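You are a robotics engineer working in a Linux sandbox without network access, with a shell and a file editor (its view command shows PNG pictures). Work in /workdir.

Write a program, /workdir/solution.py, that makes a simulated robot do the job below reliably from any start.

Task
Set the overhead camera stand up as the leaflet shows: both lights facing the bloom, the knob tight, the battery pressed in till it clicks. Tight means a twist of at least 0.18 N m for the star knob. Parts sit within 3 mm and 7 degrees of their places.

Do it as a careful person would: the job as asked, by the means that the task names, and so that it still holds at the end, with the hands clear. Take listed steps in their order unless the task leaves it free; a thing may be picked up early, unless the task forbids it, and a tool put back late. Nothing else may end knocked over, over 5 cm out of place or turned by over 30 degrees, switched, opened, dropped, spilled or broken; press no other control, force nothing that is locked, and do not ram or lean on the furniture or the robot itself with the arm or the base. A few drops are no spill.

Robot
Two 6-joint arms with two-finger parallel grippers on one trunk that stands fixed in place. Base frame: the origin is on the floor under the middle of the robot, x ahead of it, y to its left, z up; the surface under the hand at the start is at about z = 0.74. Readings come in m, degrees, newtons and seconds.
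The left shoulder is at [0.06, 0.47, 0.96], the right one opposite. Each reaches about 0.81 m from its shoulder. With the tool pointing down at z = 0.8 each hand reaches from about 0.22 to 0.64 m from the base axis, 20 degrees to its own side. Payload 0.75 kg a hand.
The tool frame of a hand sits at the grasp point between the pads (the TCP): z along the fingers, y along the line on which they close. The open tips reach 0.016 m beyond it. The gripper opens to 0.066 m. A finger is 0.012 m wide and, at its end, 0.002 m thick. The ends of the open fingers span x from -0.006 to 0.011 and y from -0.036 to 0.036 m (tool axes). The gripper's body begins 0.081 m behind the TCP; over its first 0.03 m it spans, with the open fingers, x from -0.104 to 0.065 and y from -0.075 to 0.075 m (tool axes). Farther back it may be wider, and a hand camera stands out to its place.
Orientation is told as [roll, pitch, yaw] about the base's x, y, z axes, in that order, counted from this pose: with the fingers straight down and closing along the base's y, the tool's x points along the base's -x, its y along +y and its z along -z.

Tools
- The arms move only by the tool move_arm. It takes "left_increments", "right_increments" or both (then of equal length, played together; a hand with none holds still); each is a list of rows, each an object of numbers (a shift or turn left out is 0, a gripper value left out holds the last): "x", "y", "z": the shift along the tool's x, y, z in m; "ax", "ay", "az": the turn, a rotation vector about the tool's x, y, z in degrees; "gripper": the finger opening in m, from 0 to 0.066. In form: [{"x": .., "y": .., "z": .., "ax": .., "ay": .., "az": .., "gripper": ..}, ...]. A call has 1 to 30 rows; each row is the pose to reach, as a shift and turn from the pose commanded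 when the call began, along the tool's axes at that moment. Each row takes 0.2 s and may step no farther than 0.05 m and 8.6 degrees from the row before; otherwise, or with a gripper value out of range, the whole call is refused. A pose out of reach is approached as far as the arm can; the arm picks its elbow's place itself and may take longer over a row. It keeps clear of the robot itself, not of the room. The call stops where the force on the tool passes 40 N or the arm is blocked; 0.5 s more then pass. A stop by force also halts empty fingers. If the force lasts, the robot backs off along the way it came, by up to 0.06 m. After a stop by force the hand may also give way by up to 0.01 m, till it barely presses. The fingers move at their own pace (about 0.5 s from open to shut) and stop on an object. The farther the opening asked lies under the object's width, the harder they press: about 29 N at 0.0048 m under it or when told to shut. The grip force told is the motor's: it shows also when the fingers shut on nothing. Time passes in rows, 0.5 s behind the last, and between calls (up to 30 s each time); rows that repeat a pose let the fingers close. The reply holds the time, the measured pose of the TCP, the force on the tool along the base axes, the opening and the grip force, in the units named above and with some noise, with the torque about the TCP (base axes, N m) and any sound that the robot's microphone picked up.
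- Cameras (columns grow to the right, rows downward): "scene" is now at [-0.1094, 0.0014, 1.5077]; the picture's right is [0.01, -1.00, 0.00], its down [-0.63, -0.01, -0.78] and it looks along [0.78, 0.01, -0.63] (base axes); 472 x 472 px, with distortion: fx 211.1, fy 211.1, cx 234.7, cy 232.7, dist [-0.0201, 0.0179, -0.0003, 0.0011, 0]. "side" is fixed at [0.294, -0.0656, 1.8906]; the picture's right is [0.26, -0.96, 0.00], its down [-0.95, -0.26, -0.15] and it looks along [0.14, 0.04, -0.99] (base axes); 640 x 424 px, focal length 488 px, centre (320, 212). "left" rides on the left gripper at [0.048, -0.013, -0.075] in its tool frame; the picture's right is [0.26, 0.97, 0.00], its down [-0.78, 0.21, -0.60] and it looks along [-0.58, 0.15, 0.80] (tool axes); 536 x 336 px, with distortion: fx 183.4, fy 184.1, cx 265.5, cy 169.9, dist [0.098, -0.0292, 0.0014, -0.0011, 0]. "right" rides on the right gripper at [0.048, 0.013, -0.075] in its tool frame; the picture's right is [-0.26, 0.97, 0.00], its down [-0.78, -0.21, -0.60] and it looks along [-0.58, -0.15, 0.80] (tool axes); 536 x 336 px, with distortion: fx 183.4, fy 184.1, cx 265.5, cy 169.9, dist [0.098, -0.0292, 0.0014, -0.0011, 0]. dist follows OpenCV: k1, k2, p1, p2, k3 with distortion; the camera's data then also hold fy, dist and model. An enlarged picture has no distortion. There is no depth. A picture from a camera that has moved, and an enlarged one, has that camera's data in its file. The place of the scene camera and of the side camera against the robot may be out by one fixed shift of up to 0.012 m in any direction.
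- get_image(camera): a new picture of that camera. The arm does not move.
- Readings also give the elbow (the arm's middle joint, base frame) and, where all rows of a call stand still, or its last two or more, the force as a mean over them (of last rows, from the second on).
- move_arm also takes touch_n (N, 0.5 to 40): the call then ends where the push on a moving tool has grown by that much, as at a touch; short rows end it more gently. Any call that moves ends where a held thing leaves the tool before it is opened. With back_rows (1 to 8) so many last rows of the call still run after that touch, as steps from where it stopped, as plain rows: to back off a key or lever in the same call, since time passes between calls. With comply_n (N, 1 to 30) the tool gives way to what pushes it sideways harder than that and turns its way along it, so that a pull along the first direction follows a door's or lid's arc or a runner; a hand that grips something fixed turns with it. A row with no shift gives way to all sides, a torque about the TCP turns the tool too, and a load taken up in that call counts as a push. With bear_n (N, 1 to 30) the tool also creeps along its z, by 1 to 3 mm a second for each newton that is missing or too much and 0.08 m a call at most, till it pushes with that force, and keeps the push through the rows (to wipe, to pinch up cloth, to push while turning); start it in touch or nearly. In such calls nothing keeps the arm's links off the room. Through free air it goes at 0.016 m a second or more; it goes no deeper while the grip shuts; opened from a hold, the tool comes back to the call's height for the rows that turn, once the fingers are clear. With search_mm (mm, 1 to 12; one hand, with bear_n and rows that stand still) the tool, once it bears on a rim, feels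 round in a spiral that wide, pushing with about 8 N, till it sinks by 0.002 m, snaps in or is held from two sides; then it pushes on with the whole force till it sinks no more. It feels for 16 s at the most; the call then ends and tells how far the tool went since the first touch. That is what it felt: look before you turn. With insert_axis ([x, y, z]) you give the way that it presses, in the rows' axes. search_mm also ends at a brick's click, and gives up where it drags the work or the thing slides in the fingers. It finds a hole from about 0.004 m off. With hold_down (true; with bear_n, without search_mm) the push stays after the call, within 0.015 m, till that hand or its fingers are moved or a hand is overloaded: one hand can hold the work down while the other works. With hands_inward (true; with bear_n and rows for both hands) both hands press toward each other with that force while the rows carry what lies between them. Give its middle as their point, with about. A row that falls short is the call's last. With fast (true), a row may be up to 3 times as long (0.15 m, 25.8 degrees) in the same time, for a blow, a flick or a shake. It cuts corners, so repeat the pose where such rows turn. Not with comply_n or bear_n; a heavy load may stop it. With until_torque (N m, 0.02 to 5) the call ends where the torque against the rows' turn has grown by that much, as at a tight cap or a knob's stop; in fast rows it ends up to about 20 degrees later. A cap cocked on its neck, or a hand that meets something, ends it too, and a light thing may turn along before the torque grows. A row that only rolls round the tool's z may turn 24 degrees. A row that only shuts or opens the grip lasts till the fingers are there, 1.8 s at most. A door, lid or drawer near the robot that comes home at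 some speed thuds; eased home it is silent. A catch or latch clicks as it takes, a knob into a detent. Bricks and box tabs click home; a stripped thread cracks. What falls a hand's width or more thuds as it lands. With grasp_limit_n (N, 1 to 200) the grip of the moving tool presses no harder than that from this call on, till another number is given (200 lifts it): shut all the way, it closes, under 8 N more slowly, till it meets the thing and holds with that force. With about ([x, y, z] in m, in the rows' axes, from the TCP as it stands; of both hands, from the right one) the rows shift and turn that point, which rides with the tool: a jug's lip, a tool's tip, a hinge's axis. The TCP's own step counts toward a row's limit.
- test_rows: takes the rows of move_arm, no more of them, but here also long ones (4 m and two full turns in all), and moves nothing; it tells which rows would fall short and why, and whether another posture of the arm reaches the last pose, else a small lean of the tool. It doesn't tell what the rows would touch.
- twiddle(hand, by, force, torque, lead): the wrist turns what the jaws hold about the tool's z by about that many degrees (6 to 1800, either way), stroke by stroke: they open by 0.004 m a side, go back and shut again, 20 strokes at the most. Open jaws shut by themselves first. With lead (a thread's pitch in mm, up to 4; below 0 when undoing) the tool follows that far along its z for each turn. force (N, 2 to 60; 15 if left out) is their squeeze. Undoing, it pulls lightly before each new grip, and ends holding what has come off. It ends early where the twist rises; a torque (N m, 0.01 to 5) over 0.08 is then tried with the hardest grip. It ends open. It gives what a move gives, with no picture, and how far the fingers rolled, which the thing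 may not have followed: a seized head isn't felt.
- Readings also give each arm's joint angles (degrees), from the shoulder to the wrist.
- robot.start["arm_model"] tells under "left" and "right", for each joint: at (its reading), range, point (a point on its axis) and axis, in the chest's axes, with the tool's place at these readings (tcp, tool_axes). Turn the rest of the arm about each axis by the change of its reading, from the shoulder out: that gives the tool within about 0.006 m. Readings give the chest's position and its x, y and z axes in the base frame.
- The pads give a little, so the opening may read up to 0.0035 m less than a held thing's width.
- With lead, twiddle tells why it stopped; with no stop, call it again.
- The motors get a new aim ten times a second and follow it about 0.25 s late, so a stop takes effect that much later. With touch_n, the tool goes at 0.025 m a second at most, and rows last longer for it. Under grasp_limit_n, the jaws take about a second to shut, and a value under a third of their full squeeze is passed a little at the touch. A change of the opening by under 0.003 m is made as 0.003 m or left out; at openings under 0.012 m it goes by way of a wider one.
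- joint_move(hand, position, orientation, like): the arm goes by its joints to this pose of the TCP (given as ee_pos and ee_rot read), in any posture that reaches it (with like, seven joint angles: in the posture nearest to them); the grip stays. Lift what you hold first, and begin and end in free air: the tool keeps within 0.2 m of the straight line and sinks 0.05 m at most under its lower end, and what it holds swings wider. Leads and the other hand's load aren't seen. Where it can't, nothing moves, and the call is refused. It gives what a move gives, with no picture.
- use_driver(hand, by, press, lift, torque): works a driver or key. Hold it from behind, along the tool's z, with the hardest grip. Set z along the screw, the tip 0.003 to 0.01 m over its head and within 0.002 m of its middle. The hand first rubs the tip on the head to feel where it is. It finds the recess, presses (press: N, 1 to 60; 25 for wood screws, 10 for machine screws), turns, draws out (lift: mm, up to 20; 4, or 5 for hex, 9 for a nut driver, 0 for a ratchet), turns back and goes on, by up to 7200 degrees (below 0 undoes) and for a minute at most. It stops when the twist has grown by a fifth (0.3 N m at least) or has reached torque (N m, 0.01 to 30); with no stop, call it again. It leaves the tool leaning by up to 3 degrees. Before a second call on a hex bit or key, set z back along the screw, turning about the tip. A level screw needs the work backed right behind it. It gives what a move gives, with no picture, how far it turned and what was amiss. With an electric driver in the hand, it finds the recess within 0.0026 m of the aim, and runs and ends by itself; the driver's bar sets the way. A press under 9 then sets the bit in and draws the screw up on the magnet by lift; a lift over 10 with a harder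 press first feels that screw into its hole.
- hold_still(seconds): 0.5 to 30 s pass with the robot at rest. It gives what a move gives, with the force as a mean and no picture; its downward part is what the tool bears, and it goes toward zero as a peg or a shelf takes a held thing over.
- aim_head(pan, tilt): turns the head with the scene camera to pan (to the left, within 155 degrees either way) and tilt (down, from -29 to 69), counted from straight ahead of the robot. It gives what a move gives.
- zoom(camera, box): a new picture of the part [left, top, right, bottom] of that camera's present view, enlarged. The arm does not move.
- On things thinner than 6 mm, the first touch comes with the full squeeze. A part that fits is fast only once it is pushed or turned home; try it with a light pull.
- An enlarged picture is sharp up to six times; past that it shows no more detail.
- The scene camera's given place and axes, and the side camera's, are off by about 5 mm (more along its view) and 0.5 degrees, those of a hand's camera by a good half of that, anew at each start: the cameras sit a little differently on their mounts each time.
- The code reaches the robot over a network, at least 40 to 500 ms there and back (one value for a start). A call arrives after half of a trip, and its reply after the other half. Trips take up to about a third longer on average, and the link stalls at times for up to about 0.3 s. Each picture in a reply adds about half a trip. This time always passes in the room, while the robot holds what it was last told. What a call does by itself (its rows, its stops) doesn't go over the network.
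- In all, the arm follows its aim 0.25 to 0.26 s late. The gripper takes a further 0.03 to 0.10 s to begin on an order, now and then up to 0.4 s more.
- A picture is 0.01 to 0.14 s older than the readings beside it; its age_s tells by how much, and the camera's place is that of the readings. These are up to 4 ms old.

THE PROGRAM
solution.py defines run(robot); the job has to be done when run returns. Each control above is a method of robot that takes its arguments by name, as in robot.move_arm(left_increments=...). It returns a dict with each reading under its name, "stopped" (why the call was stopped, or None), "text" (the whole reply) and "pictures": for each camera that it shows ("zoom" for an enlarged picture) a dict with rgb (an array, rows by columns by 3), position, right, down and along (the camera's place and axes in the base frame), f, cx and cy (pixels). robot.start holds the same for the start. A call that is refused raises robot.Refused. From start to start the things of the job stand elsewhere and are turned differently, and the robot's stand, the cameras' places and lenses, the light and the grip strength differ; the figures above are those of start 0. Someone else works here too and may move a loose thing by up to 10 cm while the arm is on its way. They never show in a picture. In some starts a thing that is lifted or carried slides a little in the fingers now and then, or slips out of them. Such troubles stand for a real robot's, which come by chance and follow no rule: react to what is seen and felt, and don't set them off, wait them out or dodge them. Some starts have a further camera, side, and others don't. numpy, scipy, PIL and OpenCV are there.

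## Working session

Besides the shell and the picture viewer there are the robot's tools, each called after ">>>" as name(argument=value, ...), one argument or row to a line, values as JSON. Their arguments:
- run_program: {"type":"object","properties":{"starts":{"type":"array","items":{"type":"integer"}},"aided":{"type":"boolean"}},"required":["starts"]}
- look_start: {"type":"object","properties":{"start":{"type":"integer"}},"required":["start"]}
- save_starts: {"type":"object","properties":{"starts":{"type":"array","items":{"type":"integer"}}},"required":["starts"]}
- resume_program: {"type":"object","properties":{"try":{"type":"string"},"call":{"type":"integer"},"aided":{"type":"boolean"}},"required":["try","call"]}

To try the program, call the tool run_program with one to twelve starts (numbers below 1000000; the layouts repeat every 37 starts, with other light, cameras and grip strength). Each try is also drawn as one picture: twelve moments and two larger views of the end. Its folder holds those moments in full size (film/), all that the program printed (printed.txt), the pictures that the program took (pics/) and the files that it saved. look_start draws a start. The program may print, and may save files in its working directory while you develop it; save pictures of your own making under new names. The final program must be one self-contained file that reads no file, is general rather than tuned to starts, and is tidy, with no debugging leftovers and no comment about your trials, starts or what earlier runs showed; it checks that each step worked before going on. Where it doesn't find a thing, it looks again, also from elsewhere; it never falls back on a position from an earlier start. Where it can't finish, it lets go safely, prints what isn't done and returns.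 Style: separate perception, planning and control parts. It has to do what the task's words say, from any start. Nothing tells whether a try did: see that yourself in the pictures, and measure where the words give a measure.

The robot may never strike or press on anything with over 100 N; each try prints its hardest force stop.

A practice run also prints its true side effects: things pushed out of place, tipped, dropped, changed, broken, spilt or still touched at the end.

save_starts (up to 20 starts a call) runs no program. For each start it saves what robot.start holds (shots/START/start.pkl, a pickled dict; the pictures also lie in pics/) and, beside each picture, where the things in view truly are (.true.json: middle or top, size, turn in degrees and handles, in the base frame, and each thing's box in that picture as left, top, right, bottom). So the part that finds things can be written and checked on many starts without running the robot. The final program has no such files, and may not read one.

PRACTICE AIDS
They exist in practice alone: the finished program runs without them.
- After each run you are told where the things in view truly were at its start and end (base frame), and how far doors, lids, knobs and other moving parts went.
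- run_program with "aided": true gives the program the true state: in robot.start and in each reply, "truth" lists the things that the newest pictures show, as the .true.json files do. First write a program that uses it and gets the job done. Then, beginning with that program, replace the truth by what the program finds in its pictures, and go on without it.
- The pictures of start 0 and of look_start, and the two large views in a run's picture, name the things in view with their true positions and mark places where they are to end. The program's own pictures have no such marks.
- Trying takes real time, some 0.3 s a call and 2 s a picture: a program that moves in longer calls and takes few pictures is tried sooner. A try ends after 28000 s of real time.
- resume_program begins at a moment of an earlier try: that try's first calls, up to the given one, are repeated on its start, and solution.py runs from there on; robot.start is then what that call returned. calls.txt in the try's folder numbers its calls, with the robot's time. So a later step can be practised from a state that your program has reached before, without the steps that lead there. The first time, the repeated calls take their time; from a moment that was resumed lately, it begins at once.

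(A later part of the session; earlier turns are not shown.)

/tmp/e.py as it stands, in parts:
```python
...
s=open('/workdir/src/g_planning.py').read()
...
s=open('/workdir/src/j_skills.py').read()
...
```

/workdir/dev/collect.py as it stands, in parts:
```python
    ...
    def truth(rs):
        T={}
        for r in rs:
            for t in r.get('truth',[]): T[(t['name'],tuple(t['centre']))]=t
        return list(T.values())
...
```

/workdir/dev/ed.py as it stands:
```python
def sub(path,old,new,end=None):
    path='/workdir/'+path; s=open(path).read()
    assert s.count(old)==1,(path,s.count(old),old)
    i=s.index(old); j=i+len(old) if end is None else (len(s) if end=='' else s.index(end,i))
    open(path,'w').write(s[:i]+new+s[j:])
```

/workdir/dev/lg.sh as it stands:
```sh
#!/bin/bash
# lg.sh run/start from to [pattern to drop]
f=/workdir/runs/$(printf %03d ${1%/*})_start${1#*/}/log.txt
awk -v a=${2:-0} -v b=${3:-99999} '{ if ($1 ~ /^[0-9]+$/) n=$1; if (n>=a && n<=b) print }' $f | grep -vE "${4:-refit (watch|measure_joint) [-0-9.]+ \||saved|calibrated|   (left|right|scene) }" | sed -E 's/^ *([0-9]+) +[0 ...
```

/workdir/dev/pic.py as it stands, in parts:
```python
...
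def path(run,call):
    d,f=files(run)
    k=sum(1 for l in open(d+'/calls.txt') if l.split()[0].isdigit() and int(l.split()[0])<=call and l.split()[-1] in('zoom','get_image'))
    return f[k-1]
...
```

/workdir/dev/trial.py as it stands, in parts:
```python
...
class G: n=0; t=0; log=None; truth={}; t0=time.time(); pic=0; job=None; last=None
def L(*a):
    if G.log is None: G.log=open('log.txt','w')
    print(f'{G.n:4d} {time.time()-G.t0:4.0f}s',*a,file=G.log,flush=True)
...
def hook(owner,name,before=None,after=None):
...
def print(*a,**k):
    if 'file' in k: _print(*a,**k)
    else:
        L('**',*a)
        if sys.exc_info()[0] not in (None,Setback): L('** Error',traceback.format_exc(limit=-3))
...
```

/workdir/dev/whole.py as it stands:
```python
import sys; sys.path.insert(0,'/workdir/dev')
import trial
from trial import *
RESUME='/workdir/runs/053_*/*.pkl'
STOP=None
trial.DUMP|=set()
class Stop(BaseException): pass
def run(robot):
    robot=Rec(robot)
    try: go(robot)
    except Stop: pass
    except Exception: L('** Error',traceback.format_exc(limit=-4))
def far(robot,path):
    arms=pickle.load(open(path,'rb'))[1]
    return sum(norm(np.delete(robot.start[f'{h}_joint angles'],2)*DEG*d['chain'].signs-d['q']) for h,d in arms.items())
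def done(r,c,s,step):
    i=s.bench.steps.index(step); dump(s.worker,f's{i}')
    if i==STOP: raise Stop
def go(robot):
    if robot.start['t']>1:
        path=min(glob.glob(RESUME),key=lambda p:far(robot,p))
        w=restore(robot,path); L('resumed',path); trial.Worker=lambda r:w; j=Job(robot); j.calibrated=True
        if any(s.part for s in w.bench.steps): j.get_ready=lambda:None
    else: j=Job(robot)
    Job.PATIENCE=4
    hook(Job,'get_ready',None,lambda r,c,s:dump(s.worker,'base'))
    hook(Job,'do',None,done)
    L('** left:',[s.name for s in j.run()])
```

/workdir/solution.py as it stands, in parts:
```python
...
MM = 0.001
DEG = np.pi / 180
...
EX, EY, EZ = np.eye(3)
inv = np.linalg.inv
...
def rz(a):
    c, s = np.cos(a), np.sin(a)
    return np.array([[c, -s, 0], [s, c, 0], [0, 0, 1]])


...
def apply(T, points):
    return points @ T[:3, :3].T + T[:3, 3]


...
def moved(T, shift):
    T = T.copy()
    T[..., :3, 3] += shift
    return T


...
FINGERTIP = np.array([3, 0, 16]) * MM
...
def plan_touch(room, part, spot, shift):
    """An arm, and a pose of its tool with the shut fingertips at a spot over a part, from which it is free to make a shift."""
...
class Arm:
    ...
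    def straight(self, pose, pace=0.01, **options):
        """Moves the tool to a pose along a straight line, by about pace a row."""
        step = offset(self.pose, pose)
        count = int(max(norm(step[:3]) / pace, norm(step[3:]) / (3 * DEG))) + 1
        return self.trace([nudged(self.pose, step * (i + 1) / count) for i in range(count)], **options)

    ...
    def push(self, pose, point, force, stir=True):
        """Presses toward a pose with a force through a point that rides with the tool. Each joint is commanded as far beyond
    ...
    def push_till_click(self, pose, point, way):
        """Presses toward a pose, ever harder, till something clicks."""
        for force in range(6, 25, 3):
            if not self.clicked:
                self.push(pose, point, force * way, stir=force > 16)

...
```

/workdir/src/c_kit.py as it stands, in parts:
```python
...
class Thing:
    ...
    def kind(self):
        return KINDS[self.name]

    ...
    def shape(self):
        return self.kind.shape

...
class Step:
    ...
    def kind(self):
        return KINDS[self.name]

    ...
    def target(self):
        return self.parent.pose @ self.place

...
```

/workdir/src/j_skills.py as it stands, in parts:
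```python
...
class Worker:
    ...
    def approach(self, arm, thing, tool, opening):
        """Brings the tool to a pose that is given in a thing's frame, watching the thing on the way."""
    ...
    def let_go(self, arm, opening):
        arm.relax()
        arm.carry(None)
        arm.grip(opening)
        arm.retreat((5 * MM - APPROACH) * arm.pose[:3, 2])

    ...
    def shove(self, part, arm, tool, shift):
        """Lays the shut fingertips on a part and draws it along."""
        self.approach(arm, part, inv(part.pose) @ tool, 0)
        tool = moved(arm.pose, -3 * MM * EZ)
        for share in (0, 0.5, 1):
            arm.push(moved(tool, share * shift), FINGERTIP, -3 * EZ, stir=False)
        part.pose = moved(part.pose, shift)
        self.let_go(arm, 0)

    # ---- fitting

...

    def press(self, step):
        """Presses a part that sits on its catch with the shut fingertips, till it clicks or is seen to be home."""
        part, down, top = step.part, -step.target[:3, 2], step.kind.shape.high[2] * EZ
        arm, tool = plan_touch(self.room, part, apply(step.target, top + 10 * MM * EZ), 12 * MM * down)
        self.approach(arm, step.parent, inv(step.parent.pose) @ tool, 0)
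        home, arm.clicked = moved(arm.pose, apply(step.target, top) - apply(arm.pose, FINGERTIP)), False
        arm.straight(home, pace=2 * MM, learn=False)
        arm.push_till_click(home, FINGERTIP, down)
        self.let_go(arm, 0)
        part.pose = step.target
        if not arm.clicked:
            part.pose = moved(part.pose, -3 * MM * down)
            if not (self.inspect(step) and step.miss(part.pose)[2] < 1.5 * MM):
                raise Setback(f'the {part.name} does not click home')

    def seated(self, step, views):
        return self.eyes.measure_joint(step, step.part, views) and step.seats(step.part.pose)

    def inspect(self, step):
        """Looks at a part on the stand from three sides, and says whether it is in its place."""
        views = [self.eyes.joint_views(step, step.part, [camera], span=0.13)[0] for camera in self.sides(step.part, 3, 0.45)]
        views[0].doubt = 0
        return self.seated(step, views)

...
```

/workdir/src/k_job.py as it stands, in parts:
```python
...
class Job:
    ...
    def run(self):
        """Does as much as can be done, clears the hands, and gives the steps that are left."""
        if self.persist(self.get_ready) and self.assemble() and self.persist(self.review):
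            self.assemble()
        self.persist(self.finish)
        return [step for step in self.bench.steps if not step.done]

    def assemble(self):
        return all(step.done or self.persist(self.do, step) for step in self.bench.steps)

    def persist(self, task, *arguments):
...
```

```bash
cd /workdir && python3 - <<'E'
import sys; sys.path.insert(0,'dev')
from ed import sub
import inspect; print(inspect.getsource(sub))
E
sed -n 225,284p src/c_kit.py; grep -n -A22 "def watch" src/i_eyes.py
```

```text
def sub(path,old,new,end=None):
    path='/workdir/'+path; s=open(path).read()
    assert s.count(old)==1,(path,s.count(old),old)
    i=s.index(old); j=i+len(old) if end is None else (len(s) if end=='' else s.index(end,i))
    open(path,'w').write(s[:i]+new+s[j:])


    @property
    def shape(self):
        return self.kind.shape

    @property
    def middle(self):
        return apply(self.pose, self.shape.middle)


@dataclass(eq=False)
class Step:
    """One of the leaflet's steps."""
    name: str
    parent: Thing
    place: np.ndarray
    part: Thing = None          # the part that has been fitted
    done: bool = False

    @property
    def kind(self):
        return KINDS[self.name]

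    @property
    def target(self):
        return self.parent.pose @ self.place

    @property
    def mouth(self):
        """Where the part's foot goes in."""
        return apply(self.target, self.kind.foot + self.kind.entry * EZ)

    def miss(self, pose):
        """Where the foot of the part at this pose is from its place, along the axes of that."""
        foot = np.array(self.kind.foot, float)
        return (apply(pose, foot) - apply(self.kind.like(self.target, pose), foot)) @ self.target[:3, :3]

    def astray(self, pose):
        """How far from the middle of the mouth the axis of the part at this pose passes."""
        foot = apply(self.kind.like(pose, self.target), np.array(self.kind.foot, float))
        return norm(np.cross(self.mouth - foot, pose[:3, 2]))

    def entered(self, pose):
        """Whether the foot of the part at this pose has passed the mouth."""
        depth = self.kind.entry - self.miss(pose)[2]
        return depth > 2.5 * MM and self.astray(pose) < 2 * MM + 0.4 * depth

    def seats(self, pose):
        """Whether the part at this pose is in its place, or sits on its thread or its catch."""
        kind = self.kind
        turn = angle(pose[:3, 2], self.target[:3, 2]) if kind.screwed else kind.gap(pose, self.target)[1]
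        return self.astray(pose) < 5 * MM and self.miss(pose)[2] < kind.proud and turn < (15 if kind.shape.ragged else 9) * DEG

    def assign(self, part):
        """Notes that a part is on, or with None, that it is off again."""
        if self.part:
            self.part.parent, self.part.examined, self.done = None, False, False
        self.part = part
        if part:
            part.parent = self.parent
99:    def watch(self, arm, thing):
100-        """Corrects a thing's pose by one hand's camera alone, and says whether it still shows about where it was."""
101-        view, before = self.look(arm.hand, thing.middle, 2 * thing.shape.radius + 0.03, doubt=0), thing.pose
102-        shown = self.refit([view], {thing: guess(thing, 2 * MM, 2 * DEG)}, (12, 6, 3, 1.5))
103-        return shown and thing.kind.same(before, thing.pose, 8 * MM, (30 if thing.shape.ragged else 8) * DEG)
104-
105-    def in_hand(self, arm, doubt=1.0):
106-        """A guess for the part in the fingers, which mostly slides along them and pivots between them."""
107-        shift, turn = ((2, 1, 2), (5, 5, 5)) if arm.load.shape.ragged else np.array([(2, 0.5, 2), (1.5, 5, 1.5)]) * doubt
108-        return guess(arm.load, np.array(shift) * MM, np.array(turn) * DEG, apply(arm.pose, FINGERTIP), arm.pose[:3, :3])
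109-
110-    def measure_load(self, arm):
111-        """Finds how the part sits in the fingers, and says whether it shows."""
112-        part = arm.load
113-        views = [self.look(camera, part.middle, 2 * part.shape.radius + 0.03, camera != arm.hand) for camera in (arm.hand, 'scene')]
114-        return self.refit(views, {part: self.in_hand(arm)}, (14, 7, 3, 1.5))
115-
116-    def joint_views(self, step, part, cameras, own=None, span=0.1):
117-        """Views of where a part meets what it goes on. They are all brought into line with that of the own camera."""
118-        centre = (step.mouth + 2 * apply(part.pose, np.array(part.kind.foot)) + part.middle) / 4
119-        return [self.look(camera, centre, span, camera != own) for camera in cameras]
120-
121-    def follow_rocking(self, thing, views):
```

```bash
cd /workdir && grep -n -A22 "^class Bench" src/*.py | cut -c1-170; grep -n "for .* in self.bench.steps if\|for .* in self.steps if" src/*.py | cut -c1-200
```

```text
src/e_search.py:64:class Bench:
src/e_search.py-65-    """What is known of the table and of all that stands on it."""
src/e_search.py-66-
src/e_search.py-67-    def __init__(self):
src/e_search.py-68-        self.slabs = {name: Thing(name) for name in SLABS}
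src/e_search.py-69-        self.parts = [Thing(name) for name, _, _ in LEAFLET]
src/e_search.py-70-        self.steps = [Step(name, self[parent], place) for name, parent, place in LEAFLET]
src/e_search.py-71-        self.front = self.wall = self.leaflet = self.bare = None
src/e_search.py-72-
src/e_search.py-73-    def __getitem__(self, name):
src/e_search.py-74-        return self.slabs.get(name) or next(part for part in self.parts if part.name == name)
src/e_search.py-75-
src/e_search.py-76-    def things(self, but=()):
src/e_search.py-77-        return [thing for thing in [*self.slabs.values(), *self.parts] if thing.pose is not None and thing not in but]
src/e_search.py-78-
src/e_search.py-79-    def bodies(self, but=()):
src/e_search.py-80-        return [(thing.shape, thing.pose) for thing in self.things(but)]
src/e_search.py-81-
src/e_search.py-82-    def loose(self, but=()):
src/e_search.py-83-        """The parts whose places are known and that are not fitted yet."""
src/e_search.py-84-        return [part for part in self.parts if part.pose is not None and not part.parent and part not in but]
src/e_search.py-85-
src/e_search.py-86-    def neighbours(self, part, pose, within):
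src/k_job.py:23:        return [step for step in self.bench.steps if not step.done]
src/k_job.py:69:        due = next((step.name for step in self.bench.steps if not step.done), None)
src/k_job.py:193:            boom = next(other for other in self.bench.steps if other.name == 'boom')
```

```bash
cd /workdir && cp -r src dev/src_v2 && python3 - <<'E'
import sys; sys.path.insert(0,'dev')
from ed import sub
sub('src/e_search.py','''    def things(self, but=()):
''','''    def step(self, name):
        return next(step for step in self.steps if step.name == name)

    def things(self, but=()):
''')
sub('src/k_job.py',"next(other for other in self.bench.steps if other.name == 'boom')","self.bench.step('boom')")
sub('src/k_job.py','''        if self.persist(self.get_ready) and self.assemble() and self.persist(self.review):
            self.assemble()
''','''        if self.persist(self.get_ready) and self.assemble():
            self.persist(self.worker.right_column)
            if self.persist(self.review):
                self.assemble()
''')
sub('src/j_skills.py','''    def press(self, step):''','''    def touch(self, step, spot):
        """Lays the shut fingertips on a spot of a fitted part, given in its frame; gives the arm and its tool's pose there."""
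        arm, tool = plan_touch(self.room, step.part, apply(step.target, spot + 10 * MM * EZ), -12 * MM * step.target[:3, 2])
        self.approach(arm, step.parent, inv(step.parent.pose) @ tool, 0)
        tool, arm.clicked = moved(arm.pose, apply(step.target, spot) - apply(arm.pose, FINGERTIP)), False
        arm.straight(tool, pace=2 * MM, learn=False)
        return arm, tool

    def press(self, step):
        """Presses a part that sits on its catch with the fingertips, till it clicks or is seen to be home."""
        part, down = step.part, -step.target[:3, 2]
        arm, tool = self.touch(step, step.kind.shape.high[2] * EZ)
        arm.push_till_click(tool, FINGERTIP, down)
''',end='''        self.let_go(arm, 0)
        part.pose = step.target
        if not arm.clicked''')
sub('src/j_skills.py','''    def seated(self, step, views):''','''    def right_column(self):
        """The push on the battery leans the column over in its socket. A light press on the counterweight stands it up again."""
        step = self.bench.step('counterweight')
        arm, tool = self.touch(step, step.kind.shape.high[2] * EZ - 10 * MM * EY)
        arm.push(moved(tool, -3 * MM * EZ), FINGERTIP, -7 * EZ, stir=False)
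        self.let_go(arm, 0)

    def seated(self, step, views):''')
E
diff -r dev/src_v2 src; grep -n -A6 "'counterweight':" src/c_kit.py | head -20
cat > dev/lean.py <<'E'
exec(open('/workdir/dev/whole.py').read())
def lean(w,tag):
    w.eyes.robot.get_image(camera='scene')
    b=G.truth['base'][0][0]; out=[f'base z{b["centre"][2]} t{b["tilt"]}']
    for n in ('column','boom','knob','counterweight','camera','battery'):
        if n in G.truth:
            t,m=G.truth[n][0]; d=rz(-b['yaw']*DEG)@(np.array(t['centre'])-b['centre'])*1e3
            out.append(f'{n[:4]} {d} t{t["tilt"]}'+('' if m==G.n else ' old'))
    L('** lean',tag,*out)
def _b(w): lean(w,'before'); G.rc=True
def _a(r,c,w): G.rc=False; lean(w,'after')
hook(Worker,'right_column',_b,_a)
hook(Worker,'let_go',lambda w,*a:getattr(G,'rc',0) and lean(w,'pressing'))
def _f(r,c,s):
    lean(s.worker,'finish')
    for _ in range(3): s.eyes.robot.hold_still(seconds=30)
    lean(s.worker,'90 s on')
hook(Job,'finish',None,_f)
E
cp dev/lean.py solution.py
```

```text
diff -r dev/src_v2/e_search.py src/e_search.py
75a76,78
>     def step(self, name):
>         return next(step for step in self.steps if step.name == name)
> 
diff -r dev/src_v2/j_skills.py src/j_skills.py
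271,274c271,273
<     def press(self, step):
<         """Presses a part that sits on its catch with the shut fingertips, till it clicks or is seen to be home."""
<         part, down, top = step.part, -step.target[:3, 2], step.kind.shape.high[2] * EZ
<         arm, tool = plan_touch(self.room, part, apply(step.target, top + 10 * MM * EZ), 12 * MM * down)
---
>     def touch(self, step, spot):
>         """Lays the shut fingertips on a spot of a fitted part, given in its frame; gives the arm and its tool's pose there."""
>         arm, tool = plan_touch(self.room, step.part, apply(step.target, spot + 10 * MM * EZ), -12 * MM * step.target[:3, 2])
276,278c275,283
<         home, arm.clicked = moved(arm.pose, apply(step.target, top) - apply(arm.pose, FINGERTIP)), False
<         arm.straight(home, pace=2 * MM, learn=False)
<         arm.push_till_click(home, FINGERTIP, down)
---
>         tool, arm.clicked = moved(arm.pose, apply(step.target, spot) - apply(arm.pose, FINGERTIP)), False
>         arm.straight(tool, pace=2 * MM, learn=False)
>         return arm, tool
> 
>     def press(self, step):
>         """Presses a part that sits on its catch with the fingertips, till it clicks or is seen to be home."""
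>         part, down = step.part, -step.target[:3, 2]
>         arm, tool = self.touch(step, step.kind.shape.high[2] * EZ)
>         arm.push_till_click(tool, FINGERTIP, down)
284a290,296
> 
>     def right_column(self):
>         """The push on the battery leans the column over in its socket. A light press on the counterweight stands it up again."""
>         step = self.bench.step('counterweight')
>         arm, tool = self.touch(step, step.kind.shape.high[2] * EZ - 10 * MM * EY)
>         arm.push(moved(tool, -3 * MM * EZ), FINGERTIP, -7 * EZ, stir=False)
>         self.let_go(arm, 0)
diff -r dev/src_v2/k_job.py src/k_job.py
20,21c20,23
<         if self.persist(self.get_ready) and self.assemble() and self.persist(self.review):
<             self.assemble()
---
>         if self.persist(self.get_ready) and self.assemble():
>             self.persist(self.worker.right_column)
>             if self.persist(self.review):
>                 self.assemble()
193c195
<             boom = next(other for other in self.bench.steps if other.name == 'boom')
---
>             boom = self.bench.step('boom')
182:         'boom': boom_kind(), 'knob': knob_kind(), 'counterweight': weight_kind(), 'camera': camera_kind(),
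183-         'battery': battery_kind(), 'microphone': microphone_kind()}
184-SLABS = ('base', 'parts board', 'gear board')
185-BOARDS, BOARD_HEIGHT = SLABS[1:], 18 * MM
186-SOCKETS = with_sockets(Shape()).finish(200)
187-SOCKET, BOOM_HOLE, TENON = np.array([0, 65, 25]) * MM, np.array([0, 27.5, 6]) * MM, 156 * MM    # middles, in base, boom and column
188-
--
206:           'counterweight': [('parts board', at(75, -25, 18))],
207-           'knob': [('parts board', at(-5, -20, 18))],
208-           'light': [('gear board', at(x, 70, 4, turn=turn)) for x in (-60, 60) for turn in (0, np.pi)],
209-           'camera': [('gear board', at(-55, -65, 4, turn=turn)) for turn in np.arange(12) * np.pi / 12],
210-           'battery': [('gear board', at(25, 0, 18))],
211-           'microphone': [('gear board', at(70, -75, 8))]}
212-
```

>>> run_program(
  starts=[324,326,329,333,335,336],
  aided=true,
)

```text
start 324: the program ran to its end; ended at 1882 s after 949 calls; force stops 0; side effects: none; picture: runs/063_start324/film.png
truly, at the start (base frame, m): camera stand base middle [0.478, 0.019, 0.762], turned -177.0 degrees; turntable plinth middle [0.305, 0.265, 0.768], turned -90.0 degrees; sample bloom middle [0.305, 0.35, 0.769], turned -90.0 degrees; mini panel light middle [0.501, -0.362, 0.766], turned -92.0 degrees; mini panel light middle [0.313, -0.459, 0.748], turned -153.0 degrees; square column middle [0.485, 0.3, 0.845], turned -90.0 degrees; boom arm middle [0.377, 0.457, 0.772], turned -88.0 degrees; counterweight middle [0.543, 0.365, 0.768], turned -101.0 degrees; cube camera middle [0.407, -0.455, 0.763], turned -105.0 degrees; microphone middle [0.276, -0.193, 0.75], turned 19.0 degrees; star knob middle [0.385, 0.345, 0.771],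 turned -90.0 degrees; camera battery middle [0.45, -0.342, 0.765], turned -66.0 degrees; camera gear board middle [0.445, -0.257, 0.753], turned -91.0 degrees; stand parts board middle [0.405, 0.34, 0.764], turned -90.0 degrees
truly, at the end (base frame, m): camera stand base middle [0.364, 0.029, 0.762], turned -25.0 degrees; turntable plinth middle [0.347, -0.007, 0.76], turned -40.0 degrees; sample bloom middle [0.347, -0.007, 0.781], turned -54.0 degrees; mini panel light middle [0.432, -0.048, 0.799], turned 156.0 degrees; mini panel light middle [0.261, 0.033, 0.799], turned -26.0 degrees; square column middle [0.392, 0.087, 0.837], turned -116.0 degrees; boom arm middle [0.379, 0.062, 0.914], turned -27.0 degrees; counterweight middle [0.417, 0.137, 0.922], turned -134.0 degrees; cube camera middle [0.345, -0.007, 0.92], turned -27.0 degrees; microphone middle [0.368, 0.041, 0.931], turned 92.0 degrees; star knob middle [0.392, 0.087, 0.925], turned -17.0 degrees; camera battery middle [0.345, -0.007, 0.943], turned 152.0 degrees

start 326: the program ran to its end; ended at 1827 s after 916 calls; force stops 0; side effects: none; picture: runs/063_start326/film.png
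truly, at the start (base frame, m): camera stand base middle [0.533, 0.015, 0.762], turned -11.0 degrees; turntable plinth middle [0.361, 0.401, 0.768], turned 89.0 degrees; sample bloom middle [0.396, 0.335, 0.769], turned -74.0 degrees; mini panel light middle [0.587, -0.234, 0.791], turned -90.0 degrees; mini panel light middle [0.387, -0.46, 0.748], turned 156.0 degrees; square column middle [0.583, 0.337, 0.845], turned -74.0 degrees; boom arm middle [0.462, 0.45, 0.772], turned 33.0 degrees; counterweight middle [0.523, 0.247, 0.768], turned 40.0 degrees; cube camera middle [0.452, -0.238, 0.767], turned -90.0 degrees; microphone middle [0.521, -0.459, 0.75], turned -147.0 degrees; star knob middle [0.627, 0.465, 0.755], turned 121.0 degrees; camera battery middle [0.341, -0.266, 0.747], turned -95.0 degrees; stand parts board middle [0.495, 0.353, 0.764], turned -74.0 degrees; camera gear board middle [0.517, -0.293, 0.753], turned -90.0 degrees
truly, at the end (base frame, m): camera stand base middle [0.392, -0.011, 0.761], turned -1.0 degrees; turntable plinth middle [0.392, -0.052, 0.759], turned -96.0 degrees; sample bloom middle [0.392, -0.052, 0.78], turned -76.0 degrees; mini panel light middle [0.486, -0.053, 0.799], turned 179.0 degrees; mini panel light middle [0.296, -0.05, 0.797], turned -2.0 degrees; square column middle [0.392, 0.053, 0.836], turned -91.0 degrees; boom arm middle [0.39, 0.026, 0.913], turned -2.0 degrees; counterweight middle [0.393, 0.11, 0.921], turned 22.0 degrees; cube camera middle [0.388, -0.052, 0.919], turned -2.0 degrees; microphone middle [0.389, 0.001, 0.93], turned 67.0 degrees; star knob middle [0.391, 0.053, 0.924], turned 70.0 degrees; camera battery middle [0.388, -0.052, 0.942], turned -2.0 degrees

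start 329: the program ran to its end; ended at 1595 s after 828 calls; force stops 0; side effects: none; picture: runs/063_start329/film.png
truly, at the start (base frame, m): camera stand base middle [0.556, 0.058, 0.762], turned 48.0 degrees; turntable plinth middle [0.405, 0.315, 0.768], turned -90.0 degrees; sample bloom middle [0.405, 0.4, 0.769], turned -90.0 degrees; mini panel light middle [0.618, -0.186, 0.791], turned -92.0 degrees; mini panel light middle [0.35, -0.368, 0.748], turned -103.0 degrees; square column middle [0.585, 0.35, 0.845], turned -90.0 degrees; boom arm middle [0.502, 0.47, 0.772], turned -90.0 degrees; counterweight middle [0.483, 0.36, 0.768], turned 38.0 degrees; cube camera middle [0.617, -0.385, 0.764], turned 92.0 degrees; microphone middle [0.544, -0.373, 0.75], turned 75.0 degrees; star knob middle [0.456, 0.532, 0.753], turned -7.0 degrees; camera battery middle [0.452, -0.269, 0.765], turned -89.0 degrees; camera gear board middle [0.545, -0.243, 0.753], turned -92.0 degrees; stand parts board middle [0.505, 0.39, 0.764], turned -90.0 degrees
truly, at the end (base frame, m): camera stand base middle [0.396, 0.011, 0.762], turned -7.0 degrees; turntable plinth middle [0.392, -0.028, 0.76], turned -77.0 degrees; sample bloom middle [0.392, -0.028, 0.781], turned -79.0 degrees; mini panel light middle [0.486, -0.04, 0.799], turned 173.0 degrees; mini panel light middle [0.298, -0.017, 0.799], turned -7.0 degrees; square column middle [0.404, 0.075, 0.837], turned -97.0 degrees; boom arm middle [0.401, 0.048, 0.914], turned -7.0 degrees; counterweight middle [0.411, 0.13, 0.922], turned -11.0 degrees; cube camera middle [0.39, -0.03, 0.92], turned 172.0 degrees; microphone middle [0.397, 0.023, 0.931], turned 74.0 degrees; star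 knob middle [0.404, 0.075, 0.925], turned -54.0 degrees; camera battery middle [0.39, -0.03, 0.943], turned 174.0 degrees

start 333: the program ran to its end; ended at 1885 s after 900 calls; force stops 0; side effects: none; picture: runs/063_start333/film.png
truly, at the start (base frame, m): camera stand base middle [0.498, 0.038, 0.762], turned 106.0 degrees; turntable plinth middle [0.392, 0.296, 0.768], turned -98.0 degrees; sample bloom middle [0.404, 0.381, 0.769], turned -98.0 degrees; mini panel light middle [0.574, -0.222, 0.791], turned -87.0 degrees; mini panel light middle [0.549, -0.379, 0.766], turned 138.0 degrees; square column middle [0.575, 0.307, 0.845], turned -98.0 degrees; boom arm middle [0.45, 0.462, 0.772], turned 97.0 degrees; counterweight middle [0.476, 0.26, 0.768], turned 136.0 degrees; cube camera middle [0.456, -0.436, 0.763], turned 34.0 degrees; microphone middle [0.368, -0.435, 0.75], turned 82.0 degrees; star knob middle [0.482, 0.365, 0.771], turned -98.0 degrees; camera battery middle [0.508, -0.209, 0.765], turned -107.0 degrees; stand parts board middle [0.501, 0.357, 0.764], turned -98.0 degrees; camera gear board middle [0.507, -0.285, 0.753], turned -87.0 degrees
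truly, at the end (base frame, m): camera stand base middle [0.4, -0.01, 0.761], turned 1.0 degrees; turntable plinth middle [0.4, -0.049, 0.759], turned -76.0 degrees; sample bloom middle [0.4, -0.049, 0.78], turned -50.0 degrees; mini panel light middle [0.495, -0.049, 0.799], turned -179.0 degrees; mini panel light middle [0.305, -0.051, 0.797], turned 0.0 degrees; square column middle [0.399, 0.055, 0.836], turned -90.0 degrees; boom arm middle [0.398, 0.027, 0.913], turned 0.0 degrees; counterweight middle [0.398, 0.111, 0.921], turned 115.0 degrees; cube camera middle [0.397, -0.051, 0.919], turned 0.0 degrees; microphone middle [0.397, 0.002, 0.93], turned 86.0 degrees; star knob middle [0.398, 0.054, 0.924], turned -50.0 degrees; camera battery middle [0.397, -0.051, 0.943], turned -179.0 degrees

start 335: the program ran to its end; ended at 1703 s after 931 calls; force stops 0; side effects: none; picture: runs/063_start335/film.png
truly, at the start (base frame, m): camera stand base middle [0.484, 0.099, 0.762], turned 172.0 degrees; turntable plinth middle [0.303, 0.358, 0.768], turned -89.0 degrees; sample bloom middle [0.302, 0.443, 0.769], turned -89.0 degrees; mini panel light middle [0.368, -0.44, 0.748], turned -42.0 degrees; mini panel light middle [0.475, -0.31, 0.791], turned -90.0 degrees; square column middle [0.483, 0.395, 0.845], turned -89.0 degrees; boom arm middle [0.399, 0.514, 0.772], turned -89.0 degrees; counterweight middle [0.37, 0.324, 0.768], turned -166.0 degrees; cube camera middle [0.34, -0.195, 0.767], turned -90.0 degrees; microphone middle [0.409, -0.42, 0.751], turned 33.0 degrees; star knob middle [0.466, 0.333, 0.771], turned 149.0 degrees; camera battery middle [0.298, -0.169, 0.765], turned -109.0 degrees; camera gear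 board middle [0.405, -0.25, 0.753], turned -90.0 degrees; stand parts board middle [0.402, 0.434, 0.764], turned -89.0 degrees
truly, at the end (base frame, m): camera stand base middle [0.363, 0.027, 0.762], turned -28.0 degrees; turntable plinth middle [0.344, -0.008, 0.76], turned -32.0 degrees; sample bloom middle [0.344, -0.007, 0.781], turned -69.0 degrees; mini panel light middle [0.26, 0.036, 0.799], turned -28.0 degrees; mini panel light middle [0.428, -0.052, 0.799], turned 151.0 degrees; square column middle [0.393, 0.084, 0.837], turned -118.0 degrees; boom arm middle [0.379, 0.059, 0.914], turned -28.0 degrees; counterweight middle [0.418, 0.132, 0.923], turned -171.0 degrees; cube camera middle [0.342, -0.009, 0.919], turned -28.0 degrees; microphone middle [0.367, 0.037, 0.93], turned 35.0 degrees; star knob middle [0.392, 0.082, 0.926], turned -138.0 degrees; camera battery middle [0.342, -0.01, 0.942], turned 152.0 degrees; stand parts board middle [0.402, 0.433, 0.764], turned -89.0 degrees

start 336: the program ran to its end; ended at 1727 s after 761 calls; force stops 0; side effects: none; picture: runs/063_start336/film.png
truly, at the start (base frame, m): camera stand base middle [0.459, 0.068, 0.762], turned 28.0 degrees; turntable plinth middle [0.353, 0.366, 0.768], turned -94.0 degrees; sample bloom middle [0.358, 0.45, 0.769], turned -94.0 degrees; mini panel light middle [0.552, -0.181, 0.791], turned -100.0 degrees; mini panel light middle [0.478, -0.355, 0.766], turned 85.0 degrees; square column middle [0.535, 0.389, 0.845], turned -94.0 degrees; boom arm middle [0.46, 0.514, 0.772], turned -94.0 degrees; counterweight middle [0.457, 0.446, 0.768], turned -35.0 degrees; cube camera middle [0.317, -0.383, 0.763], turned 38.0 degrees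; microphone middle [0.388, -0.413, 0.75], turned -52.0 degrees; star knob middle [0.538, 0.324, 0.771], turned 169.0 degrees; camera battery middle [0.325, -0.144, 0.754], turned 127.0 degrees; camera gear board middle [0.472, -0.227, 0.753], turned -100.0 degrees; stand parts board middle [0.457, 0.434, 0.764], turned -94.0 degrees
truly, at the end (base frame, m): camera stand base middle [0.374, -0.002, 0.762], turned -13.0 degrees; turntable plinth middle [0.364, -0.041, 0.76], turned 105.0 degrees; sample bloom middle [0.364, -0.04, 0.781], turned -39.0 degrees; mini panel light middle [0.456, -0.062, 0.799], turned 166.0 degrees; mini panel light middle [0.272, -0.019, 0.799], turned -14.0 degrees; square column middle [0.389, 0.061, 0.837], turned -104.0 degrees; boom arm middle [0.382, 0.034, 0.914], turned -15.0 degrees; counterweight middle [0.403, 0.115, 0.922], turned -82.0 degrees; cube camera middle [0.363, -0.041, 0.92], turned 165.0 degrees; microphone middle [0.376, 0.01, 0.931], turned 85.0 degrees; star knob middle [0.388, 0.06, 0.925], turned -123.0 degrees; camera battery middle [0.363, -0.042, 0.943], turned -15.0 degrees
```

```bash
cd /workdir && cp dev/final_v2.py solution.py && for d in runs/063_*; do echo $d; grep -h "\*\* lean\|Setback\|\*\* touch" $d/log.txt | cut -c1-260 | sed 's/\*\* lean//'; done
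```

```text
runs/063_start324
  94  152s ** Setback: the base is not where it was.
 552  567s ** Setback: the left arm stopped in row 8 (left hand): the held thing left the tool; the commanded pose is now the measured one.
 923  946s  before base z0.762 t0 colu [ 0.4 63.1 75. ] t1 boom [  0.1  35.3 152. ] t1 knob [  0.8  62.2 164. ] t1 coun [  1.9 119.  161. ] t1 came [ -1.2 -42.5 157. ] t1 batt [ -1.2 -42.5 180. ] t1
 923  947s ** touch counterweight left tilt 5 0.0s
 933  956s  pressing base z0.762 t0 colu [ 1.3 65.7 75. ] t1 boom [  0.6  38.9 152. ] t1 knob [  0.9  66.6 163. ] t1 coun [  3.4 122.9 159. ] t1 came [ -1. -38. 160.] t1 batt [ -1. -38. 182.] t1
 937  960s  after base z0.762 t0 colu [ 0.9 64.4 75. ] t0 boom [ -0.4  36.2 152. ] t0 knob [  0.9  64.4 163. ] t0 coun [  2.4 120.3 160. ] t0 came [ -2.  -40.7 158. ] t0 batt [ -2.  -40.7 181. ] t0
 945  965s  finish base z0.762 t0 colu [ 0.9 64.4 75. ] t0 boom [ -0.4  36.2 152. ] t0 knob [  0.9  64.4 163. ] t0 coun [  2.4 120.3 160. ] t0 came [ -2.  -40.7 158. ] t0 batt [ -2.  -40.7 181. ] t0
 949  983s  90 s on base z0.762 t0 colu [ 0.9 64.4 75. ] t0 boom [ -0.4  36.2 152. ] t0 knob [  0.9  64.4 163. ] t0 coun [  2.4 120.3 160. ] t0 came [ -2.  -40.7 158. ] t0 batt [ -2.  -40.7 181. ] t0
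runs/063_start326
 206  258s ** Setback: the right arm finds no free way.
 873  913s  before base z0.761 t1 colu [-1.1 64.  75. ] t1 boom [ -2.6  35.  151. ] t1 knob [ -2.1  62.  163. ] t1 coun [ -2.1 119.  161. ] t1 came [ -3.2 -43.1 157. ] t1 batt [ -3.2 -44.1 179. ] t1
 873  913s ** touch counterweight left tilt 5 0.0s
 884  922s  pressing base z0.761 t1 colu [-1.1 65.  75. ] t0 boom [ -1.7  38.  152. ] t0 knob [ -1.1  65.  163. ] t0 coun [ -1.1 122.  160. ] t1 came [ -2.3 -40.  159. ] t0 batt [ -3.3 -40.1 181. ] t0
 888  926s  after base z0.761 t1 colu [-1.1 64.  75. ] t1 boom [ -2.6  37.  152. ] t1 knob [ -2.1  64.  163. ] t1 coun [ -1.1 121.  160. ] t1 came [ -3.3 -41.1 158. ] t1 batt [ -3.3 -41.1 181. ] t1
 912  946s  finish base z0.761 t1 colu [-1.1 64.  75. ] t1 boom [ -2.6  37.  152. ] t1 knob [ -2.1  64.  163. ] t1 coun [ -1.1 121.  160. ] t1 came [ -3.3 -41.1 158. ] t1 batt [ -3.3 -41.1 181. ] t1
 916  965s  90 s on base z0.761 t1 colu [-1.1 64.  75. ] t1 boom [ -2.6  37.  152. ] t1 knob [ -2.1  64.  163. ] t1 coun [ -1.1 121.  160. ] t1 came [ -3.3 -41.1 158. ] t1 batt [ -3.3 -41.1 181. ] t1
runs/063_start329
 794  825s  before base z0.762 t0 colu [ 0.3 63.5 75. ] t1 boom [  0.7  35.3 152. ] t1 knob [  0.4  62.5 164. ] t1 coun [  0.5 118.9 161. ] t1 came [  0.3 -43.3 157. ] t1 batt [  0.3 -43.3 180. ] t1
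 794  825s ** touch counterweight left tilt 5 0.0s
 804  837s  pressing base z0.762 t0 colu [ 0.  65.5 75. ] t0 boom [  0.3  38.3 152. ] t0 knob [  1.   65.6 163. ] t0 coun [  1.3 121.1 161. ] t3 came [ -0.1 -40.3 159. ] t0 batt [ -0.1 -40.3 182. ] t0
 808  839s  after base z0.762 t0 colu [ 0.1 64.5 75. ] t0 boom [  0.5  37.3 152. ] t0 knob [  0.1  64.5 163. ] t0 coun [  0.4 119.9 160. ] t0 came [ -1.  -41.4 158. ] t0 batt [ -1.  -41.4 181. ] t0
 824  851s  finish base z0.762 t0 colu [ 0.1 64.5 75. ] t0 boom [  0.5  37.3 152. ] t0 knob [  0.1  64.5 163. ] t0 coun [  0.4 119.9 160. ] t0 came [ -1.  -41.4 158. ] t0 batt [ -1.  -41.4 181. ] t0
 828  867s  90 s on base z0.762 t0 colu [ 0.1 64.5 75. ] t0 boom [  0.5  37.3 152. ] t0 knob [  0.1  64.5 163. ] t0 coun [  0.4 119.9 160. ] t0 came [ -1.  -41.4 158. ] t0 batt [ -1.  -41.4 181. ] t0
runs/063_start333
 396  412s ** Setback: the right arm stopped in row 7 (right hand): the held thing left the tool; the commanded pose is now the measured one.
 858  900s  before base z0.761 t1 colu [ 0.1 64.  75. ] t1 boom [ -1.4  35.  152. ] t1 knob [ -0.9  62.  164. ] t1 coun [  0.1 119.  161. ] t1 came [ -2.8 -43.  157. ] t1 batt [ -3.7 -42.9 180. ] t2
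 858  900s ** touch counterweight left tilt 5 0.0s
 868  908s  pressing base z0.761 t1 colu [ 0.1 65.  75. ] t1 boom [ -0.4  37.  152. ] t0 knob [ -0.9  64.  163. ] t0 coun [  1.1 121.  160. ] t1 came [ -2.7 -41.  158. ] t0 batt [ -2.7 -41.  181. ] t1
 872  911s  after base z0.761 t1 colu [ 0.1 65.  75. ] t1 boom [ -1.4  37.  152. ] t1 knob [ -0.9  64.  163. ] t1 coun [  0.1 121.  160. ] t1 came [ -3.7 -40.9 158. ] t1 batt [ -3.7 -40.9 182. ] t1
 896  933s  finish base z0.761 t1 colu [ 0.1 65.  75. ] t1 boom [ -1.4  37.  152. ] t1 knob [ -0.9  64.  163. ] t1 coun [  0.1 121.  160. ] t1 came [ -3.7 -40.9 158. ] t1 batt [ -3.7 -40.9 182. ] t1
 900  950s  90 s on base z0.761 t1 colu [ 0.1 65.  75. ] t1 boom [ -1.4  37.  152. ] t1 knob [ -0.9  64.  163. ] t1 coun [  0.1 121.  160. ] t1 came [ -3.7 -40.9 158. ] t1 batt [ -3.7 -40.9 182. ] t1
runs/063_start335
 487  503s ** Setback: the column is not in its place.
 902  919s  before base z0.762 t0 colu [-0.3 64.4 75. ] t1 boom [ -0.9  35.8 152. ] t1 knob [ -0.2  62.2 164. ] t1 coun [ -0.7 118.5 161. ] t1 came [ -1.6 -41.6 157. ] t1 batt [ -1.2 -42.5 180. ] t1
 902  919s ** touch counterweight left tilt 5 0.0s
 912  926s  pressing base z0.762 t0 colu [ 0.1 65.8 75. ] t0 boom [ -1.4  38.9 152. ] t0 knob [ -0.3  66.6 163. ] t0 coun [ -0.4 122.1 160. ] t0 came [ -1.3 -38.1 159. ] t0 batt [ -1.3 -38.1 182. ] t0
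 916  930s  after base z0.762 t0 colu [-0.3 64.4 75. ] t1 boom [ -0.9  35.8 152. ] t1 knob [ -0.2  62.2 164. ] t1 coun [ -0.7 118.5 161. ] t1 came [ -1.6 -41.6 157. ] t1 batt [ -1.2 -42.5 180. ] t1
 927  937s  finish base z0.762 t0 colu [-0.3 64.4 75. ] t1 boom [ -0.9  35.8 152. ] t1 knob [ -0.2  62.2 164. ] t1 coun [ -0.7 118.5 161. ] t1 came [ -1.6 -41.6 157. ] t1 batt [ -1.2 -42.5 180. ] t1
 931  955s  90 s on base z0.762 t0 colu [-0.3 64.4 75. ] t1 boom [ -0.9  35.8 152. ] t1 knob [ -0.2  62.2 164. ] t1 coun [ -0.7 118.5 161. ] t1 came [ -1.6 -41.6 157. ] t1 batt [ -1.2 -42.5 180. ] t1
runs/063_start336
 724  820s  before base z0.762 t0 colu [-0.3 63.6 75. ] t1 boom [  0.1  34.9 152. ] t1 knob [  0.1  61.6 164. ] t1 coun [  1.2 119.3 161. ] t1 came [ -1.5 -42.4 157. ] t1 batt [ -1.3 -43.4 180. ] t1
 724  820s ** touch counterweight left tilt 5 0.0s
 735  828s  pressing base z0.762 t0 colu [ 0.4 64.8 75. ] t0 boom [ -0.5  37.9 152. ] t0 knob [  0.4  64.8 163. ] t0 coun [  1.7 121.5 160. ] t0 came [ -1.  -40.2 158. ] t0 batt [ -1.  -40.2 181. ] t0
 739  837s  after base z0.762 t0 colu [ 0.4 64.8 75. ] t0 boom [ -0.3  36.9 152. ] t0 knob [ -0.3  63.6 163. ] t0 coun [  1.9 120.5 160. ] t0 came [ -1.9 -40.5 158. ] t0 batt [ -1.7 -41.4 181. ] t0
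 757  852s  finish base z0.762 t0 colu [ 0.4 64.8 75. ] t0 boom [ -0.3  36.9 152. ] t0 knob [ -0.3  63.6 163. ] t0 coun [  1.9 120.5 160. ] t0 came [ -1.9 -40.5 158. ] t0 batt [ -1.7 -41.4 181. ] t0
 761  869s  90 s on base z0.762 t0 colu [ 0.4 64.8 75. ] t0 boom [ -0.3  36.9 152. ] t0 knob [ -0.3  63.6 163. ] t0 coun [  1.9 120.5 160. ] t0 came [ -1.9 -40.5 158. ] t0 batt [ -1.7 -41.4 181. ] t0
```

```bash
cd /workdir && grep -n -A14 "^def weight_kind\|^def boom_kind" src/c_kit.py | cut -c1-190; grep -n "FINGERTIP =" -B1 -A22 src/*.py | cut -c1-190 | head -60; ls runs/063_start329/v | tail -14; W=170 dev/lg.sh 63/329 794 812
```

```text
131:def boom_kind():
132-    shape = Shape(3).box((48, 205), (0, 12), 'blue')
133-    shape.spacing = 2 * MM
134-    for y in (-98.3, -56.7):
135-        shape.box((48, 4), (12, 18), 'blue', (0, y), foot=False)
136-    for z in (0, 12):
137-        shape.circle(25, z, (0, -77.5)).rectangle((13, 13), z, (0, 27.5))
138-    shape.circle(7, 12, (0, -24.5)).cylinder(7, (12, 28), 'steel', (0, 83.5), rims=(1,))
139-    pinches = [Pinch((0, y, 7), EX, 48, abs(y - 18) / 25, (5, 2)) for y in (18, 5, -12, 38, -38, 62)]
140-    return Kind(shape.finish(700), 1, (EZ,), pinches, (0, 27.5 * MM, 0), entry=11 * MM, proud=5 * MM)
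141-
142-
143-def knob_kind():
144-    shape = Shape(1.5).cylinder(24, (0, 12), 'red', rims=(0,)).lobed(6, 0.8, ((15.65, 13), (15.65, 24), (14.05, 27)), 'red')
145-    pinches = [Pinch((0, 0, 19), EY, 30.5, depths=(4, 0)), Pinch((0, 0, 19), EX, 32.5, 0.6, (4, 0)), Pinch((0, 0, 6), EX, 24, 0.5)]
--
150:def weight_kind():
151-    shape = Shape(2).cylinder(36.5, (0, 20), 'brass').circle(8, 0).circle(8, 20)
152-    pinches = [Pinch((0, 0, 10), EX, 36.5, depths=(5, 1.5)), Pinch((0, 10, 10), EZ, 20, 0.5)]
153-    return Kind(shape.finish(), 0, (EZ,), pinches, entry=16 * MM, reversible=True)
154-
155-
156-def camera_kind():
157-    shape = Shape(2).box((52, 36), (14, 46), 'white').cylinder(24, (0, 14), 'dark').rectangle((29, 15), 46)
158-    for y in (-18, 18):
159-        shape.loop([(-20.2, y, 18), (20.2, y, 18), (20.2, y, 42), (-20.2, y, 42)])
160-        shape.patch((-20.2, y - 0.1, 18), (20.2, y + 0.1, 42), 'dark')
161-    shape.patch((-14.5, -7.5, 45.9), (14.5, 7.5, 46), 'hollow')
162-    pinches = [Pinch((0, 0, z), axis, width, cost) for z, cost in ((30, 0), (37, 0.2)) for axis, width in ((EX, 52), (EY, 36))]
163-    return Kind(shape.finish(), 2, (EZ, -EZ, EX, EY), pinches + [Pinch((0, 0, 23), EZ, 46, 2)], entry=14 * MM)
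164-
src/f_arm_model.py-9-OPEN = 0.066
src/f_arm_model.py:10:FINGERTIP = np.array([3, 0, 16]) * MM
src/f_arm_model.py-11-UPPER_ARM = Shape(25).lofted([(40, (-35, 35), (-50, 50)), (330, (-35, 90), (-50, 50))]).finish(60)
src/f_arm_model.py-12-FOREARM = Shape(25).lofted([(-32, (-35, 270), (-42, 42)), (38, (-35, 270), (-42, 42))]).finish(60)
src/f_arm_model.py-13-
src/f_arm_model.py-14-
src/f_arm_model.py-15-@functools.lru_cache
src/f_arm_model.py-16-def hand_shape(gap_mm, fingers_only=False):
src/f_arm_model.py-17-    """The gripper in the tool's frame, with some room to spare around everything but the fingers."""
src/f_arm_model.py-18-    shape = Shape(4)
src/f_arm_model.py-19-    for side in (-1, 1):
src/f_arm_model.py-20-        sections = ((16, (-3, 9), (0, 2)), (-40, (-23, 22), (6.5, 24)), (-57, (-29, 27), (8.5, 27)), (-72, (-24, 18), (8.5, 27)))
src/f_arm_model.py-21-        shape.lofted([(z, xs, side * (np.array(ys) + gap_mm / 2)) for z, xs, ys in sections])
src/f_arm_model.py-22-    if not fingers_only:
src/f_arm_model.py-23-        shape.spacing = 10 * MM
src/f_arm_model.py-24-        shape.lofted([(z, (-36, 29), (-79, 79)) for z in (-68, -104)])
src/f_arm_model.py-25-        shape.lofted([(z, (-40, 36), (-36, 36)) for z in (-104, -225)])
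src/f_arm_model.py-26-        shape.lofted([(z, xs, (-27, 27)) for z, xs in ((-63, (48, 54)), (-77, (25, 69)), (-92, (25, 56)))])
src/f_arm_model.py-27-        shape.lofted([(z, xs, (-25, 25)) for z, xs in ((-88, (-101, -95)), (-108, (-108, -36)), (-124, (-113, -36)),
src/f_arm_model.py-28-                                                       (-140, (-80, -36)))])
src/f_arm_model.py-29-    return shape.finish(120)
src/f_arm_model.py-30-
src/f_arm_model.py-31-
src/f_arm_model.py-32-def hand_with(gap, fingers_only=False):
0755_microphone.jpg
0763_microphone.jpg
0772_microphone.jpg
0776_microphone.jpg
0786_microphone.jpg
0793_microphone.jpg
0798_boom.jpg
0800_boom.jpg
0811_bloom.jpg
0812_light.jpg
0819_light.jpg
0820_light.jpg
0821_counterweight.jpg
0822_microphone.jpg
794 ** lean before base z0.762 t0 colu [0.3 63.5 75.] t1 boom [0.7 35.3 152.] t1 knob [0.4 62.5 164.] t1 coun [0.5 118.9 161.] t1 came [0.3 -43.3 157.] t1 batt [0.3 -43.3
794 ** touch counterweight left tilt 5 0.0s
800 refit watch 0.10 REGAIN | boom s0.86 n132 d[-0.8 -0.2 0.0 -0.5 -1.8 0.] [err [4.0 -3.9 0.7] tilt 4/1]
804 ** lean pressing base z0.762 t0 colu [0.0 65.5 75.] t0 boom [0.3 38.3 152.] t0 knob [1.0 65.6 163.] t0 coun [1.3 121.1 161.] t3 came [-0.1 -40.3 159.] t0 batt [-0.1 -
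808 ** lean after base z0.762 t0 colu [0.1 64.5 75.] t0 boom [0.5 37.3 152.] t0 knob [0.1 64.5 163.] t0 coun [0.4 119.9 160.] t0 came [-1.0 -41.4 158.] t0 batt [-1.0 -41.
811 joint bloom [1.0 -0.4 2.] [-1.4 -2.4 -0.] entry 13 gap 0.0 [err [4.2 -4.6 1.9] tilt 3/0]
812 refit measure_joint -0.24 REGAIN | light s0.83 n30 d[6.1 -2.2 20.6 -7.6 -26.4 -6.] | base s0.74 n229 d[0.3 0.2 0.2 -0.0 0.0 -0.1] [err [12.5 -6.8 20.6] tilt 27/0]
812 joint light [-27.3 6.3 25.6] [-7.3 -26.3 -6.1] entry 14 gap 0.0 [err [12.5 -6.8 20.6] tilt 27/0]
```

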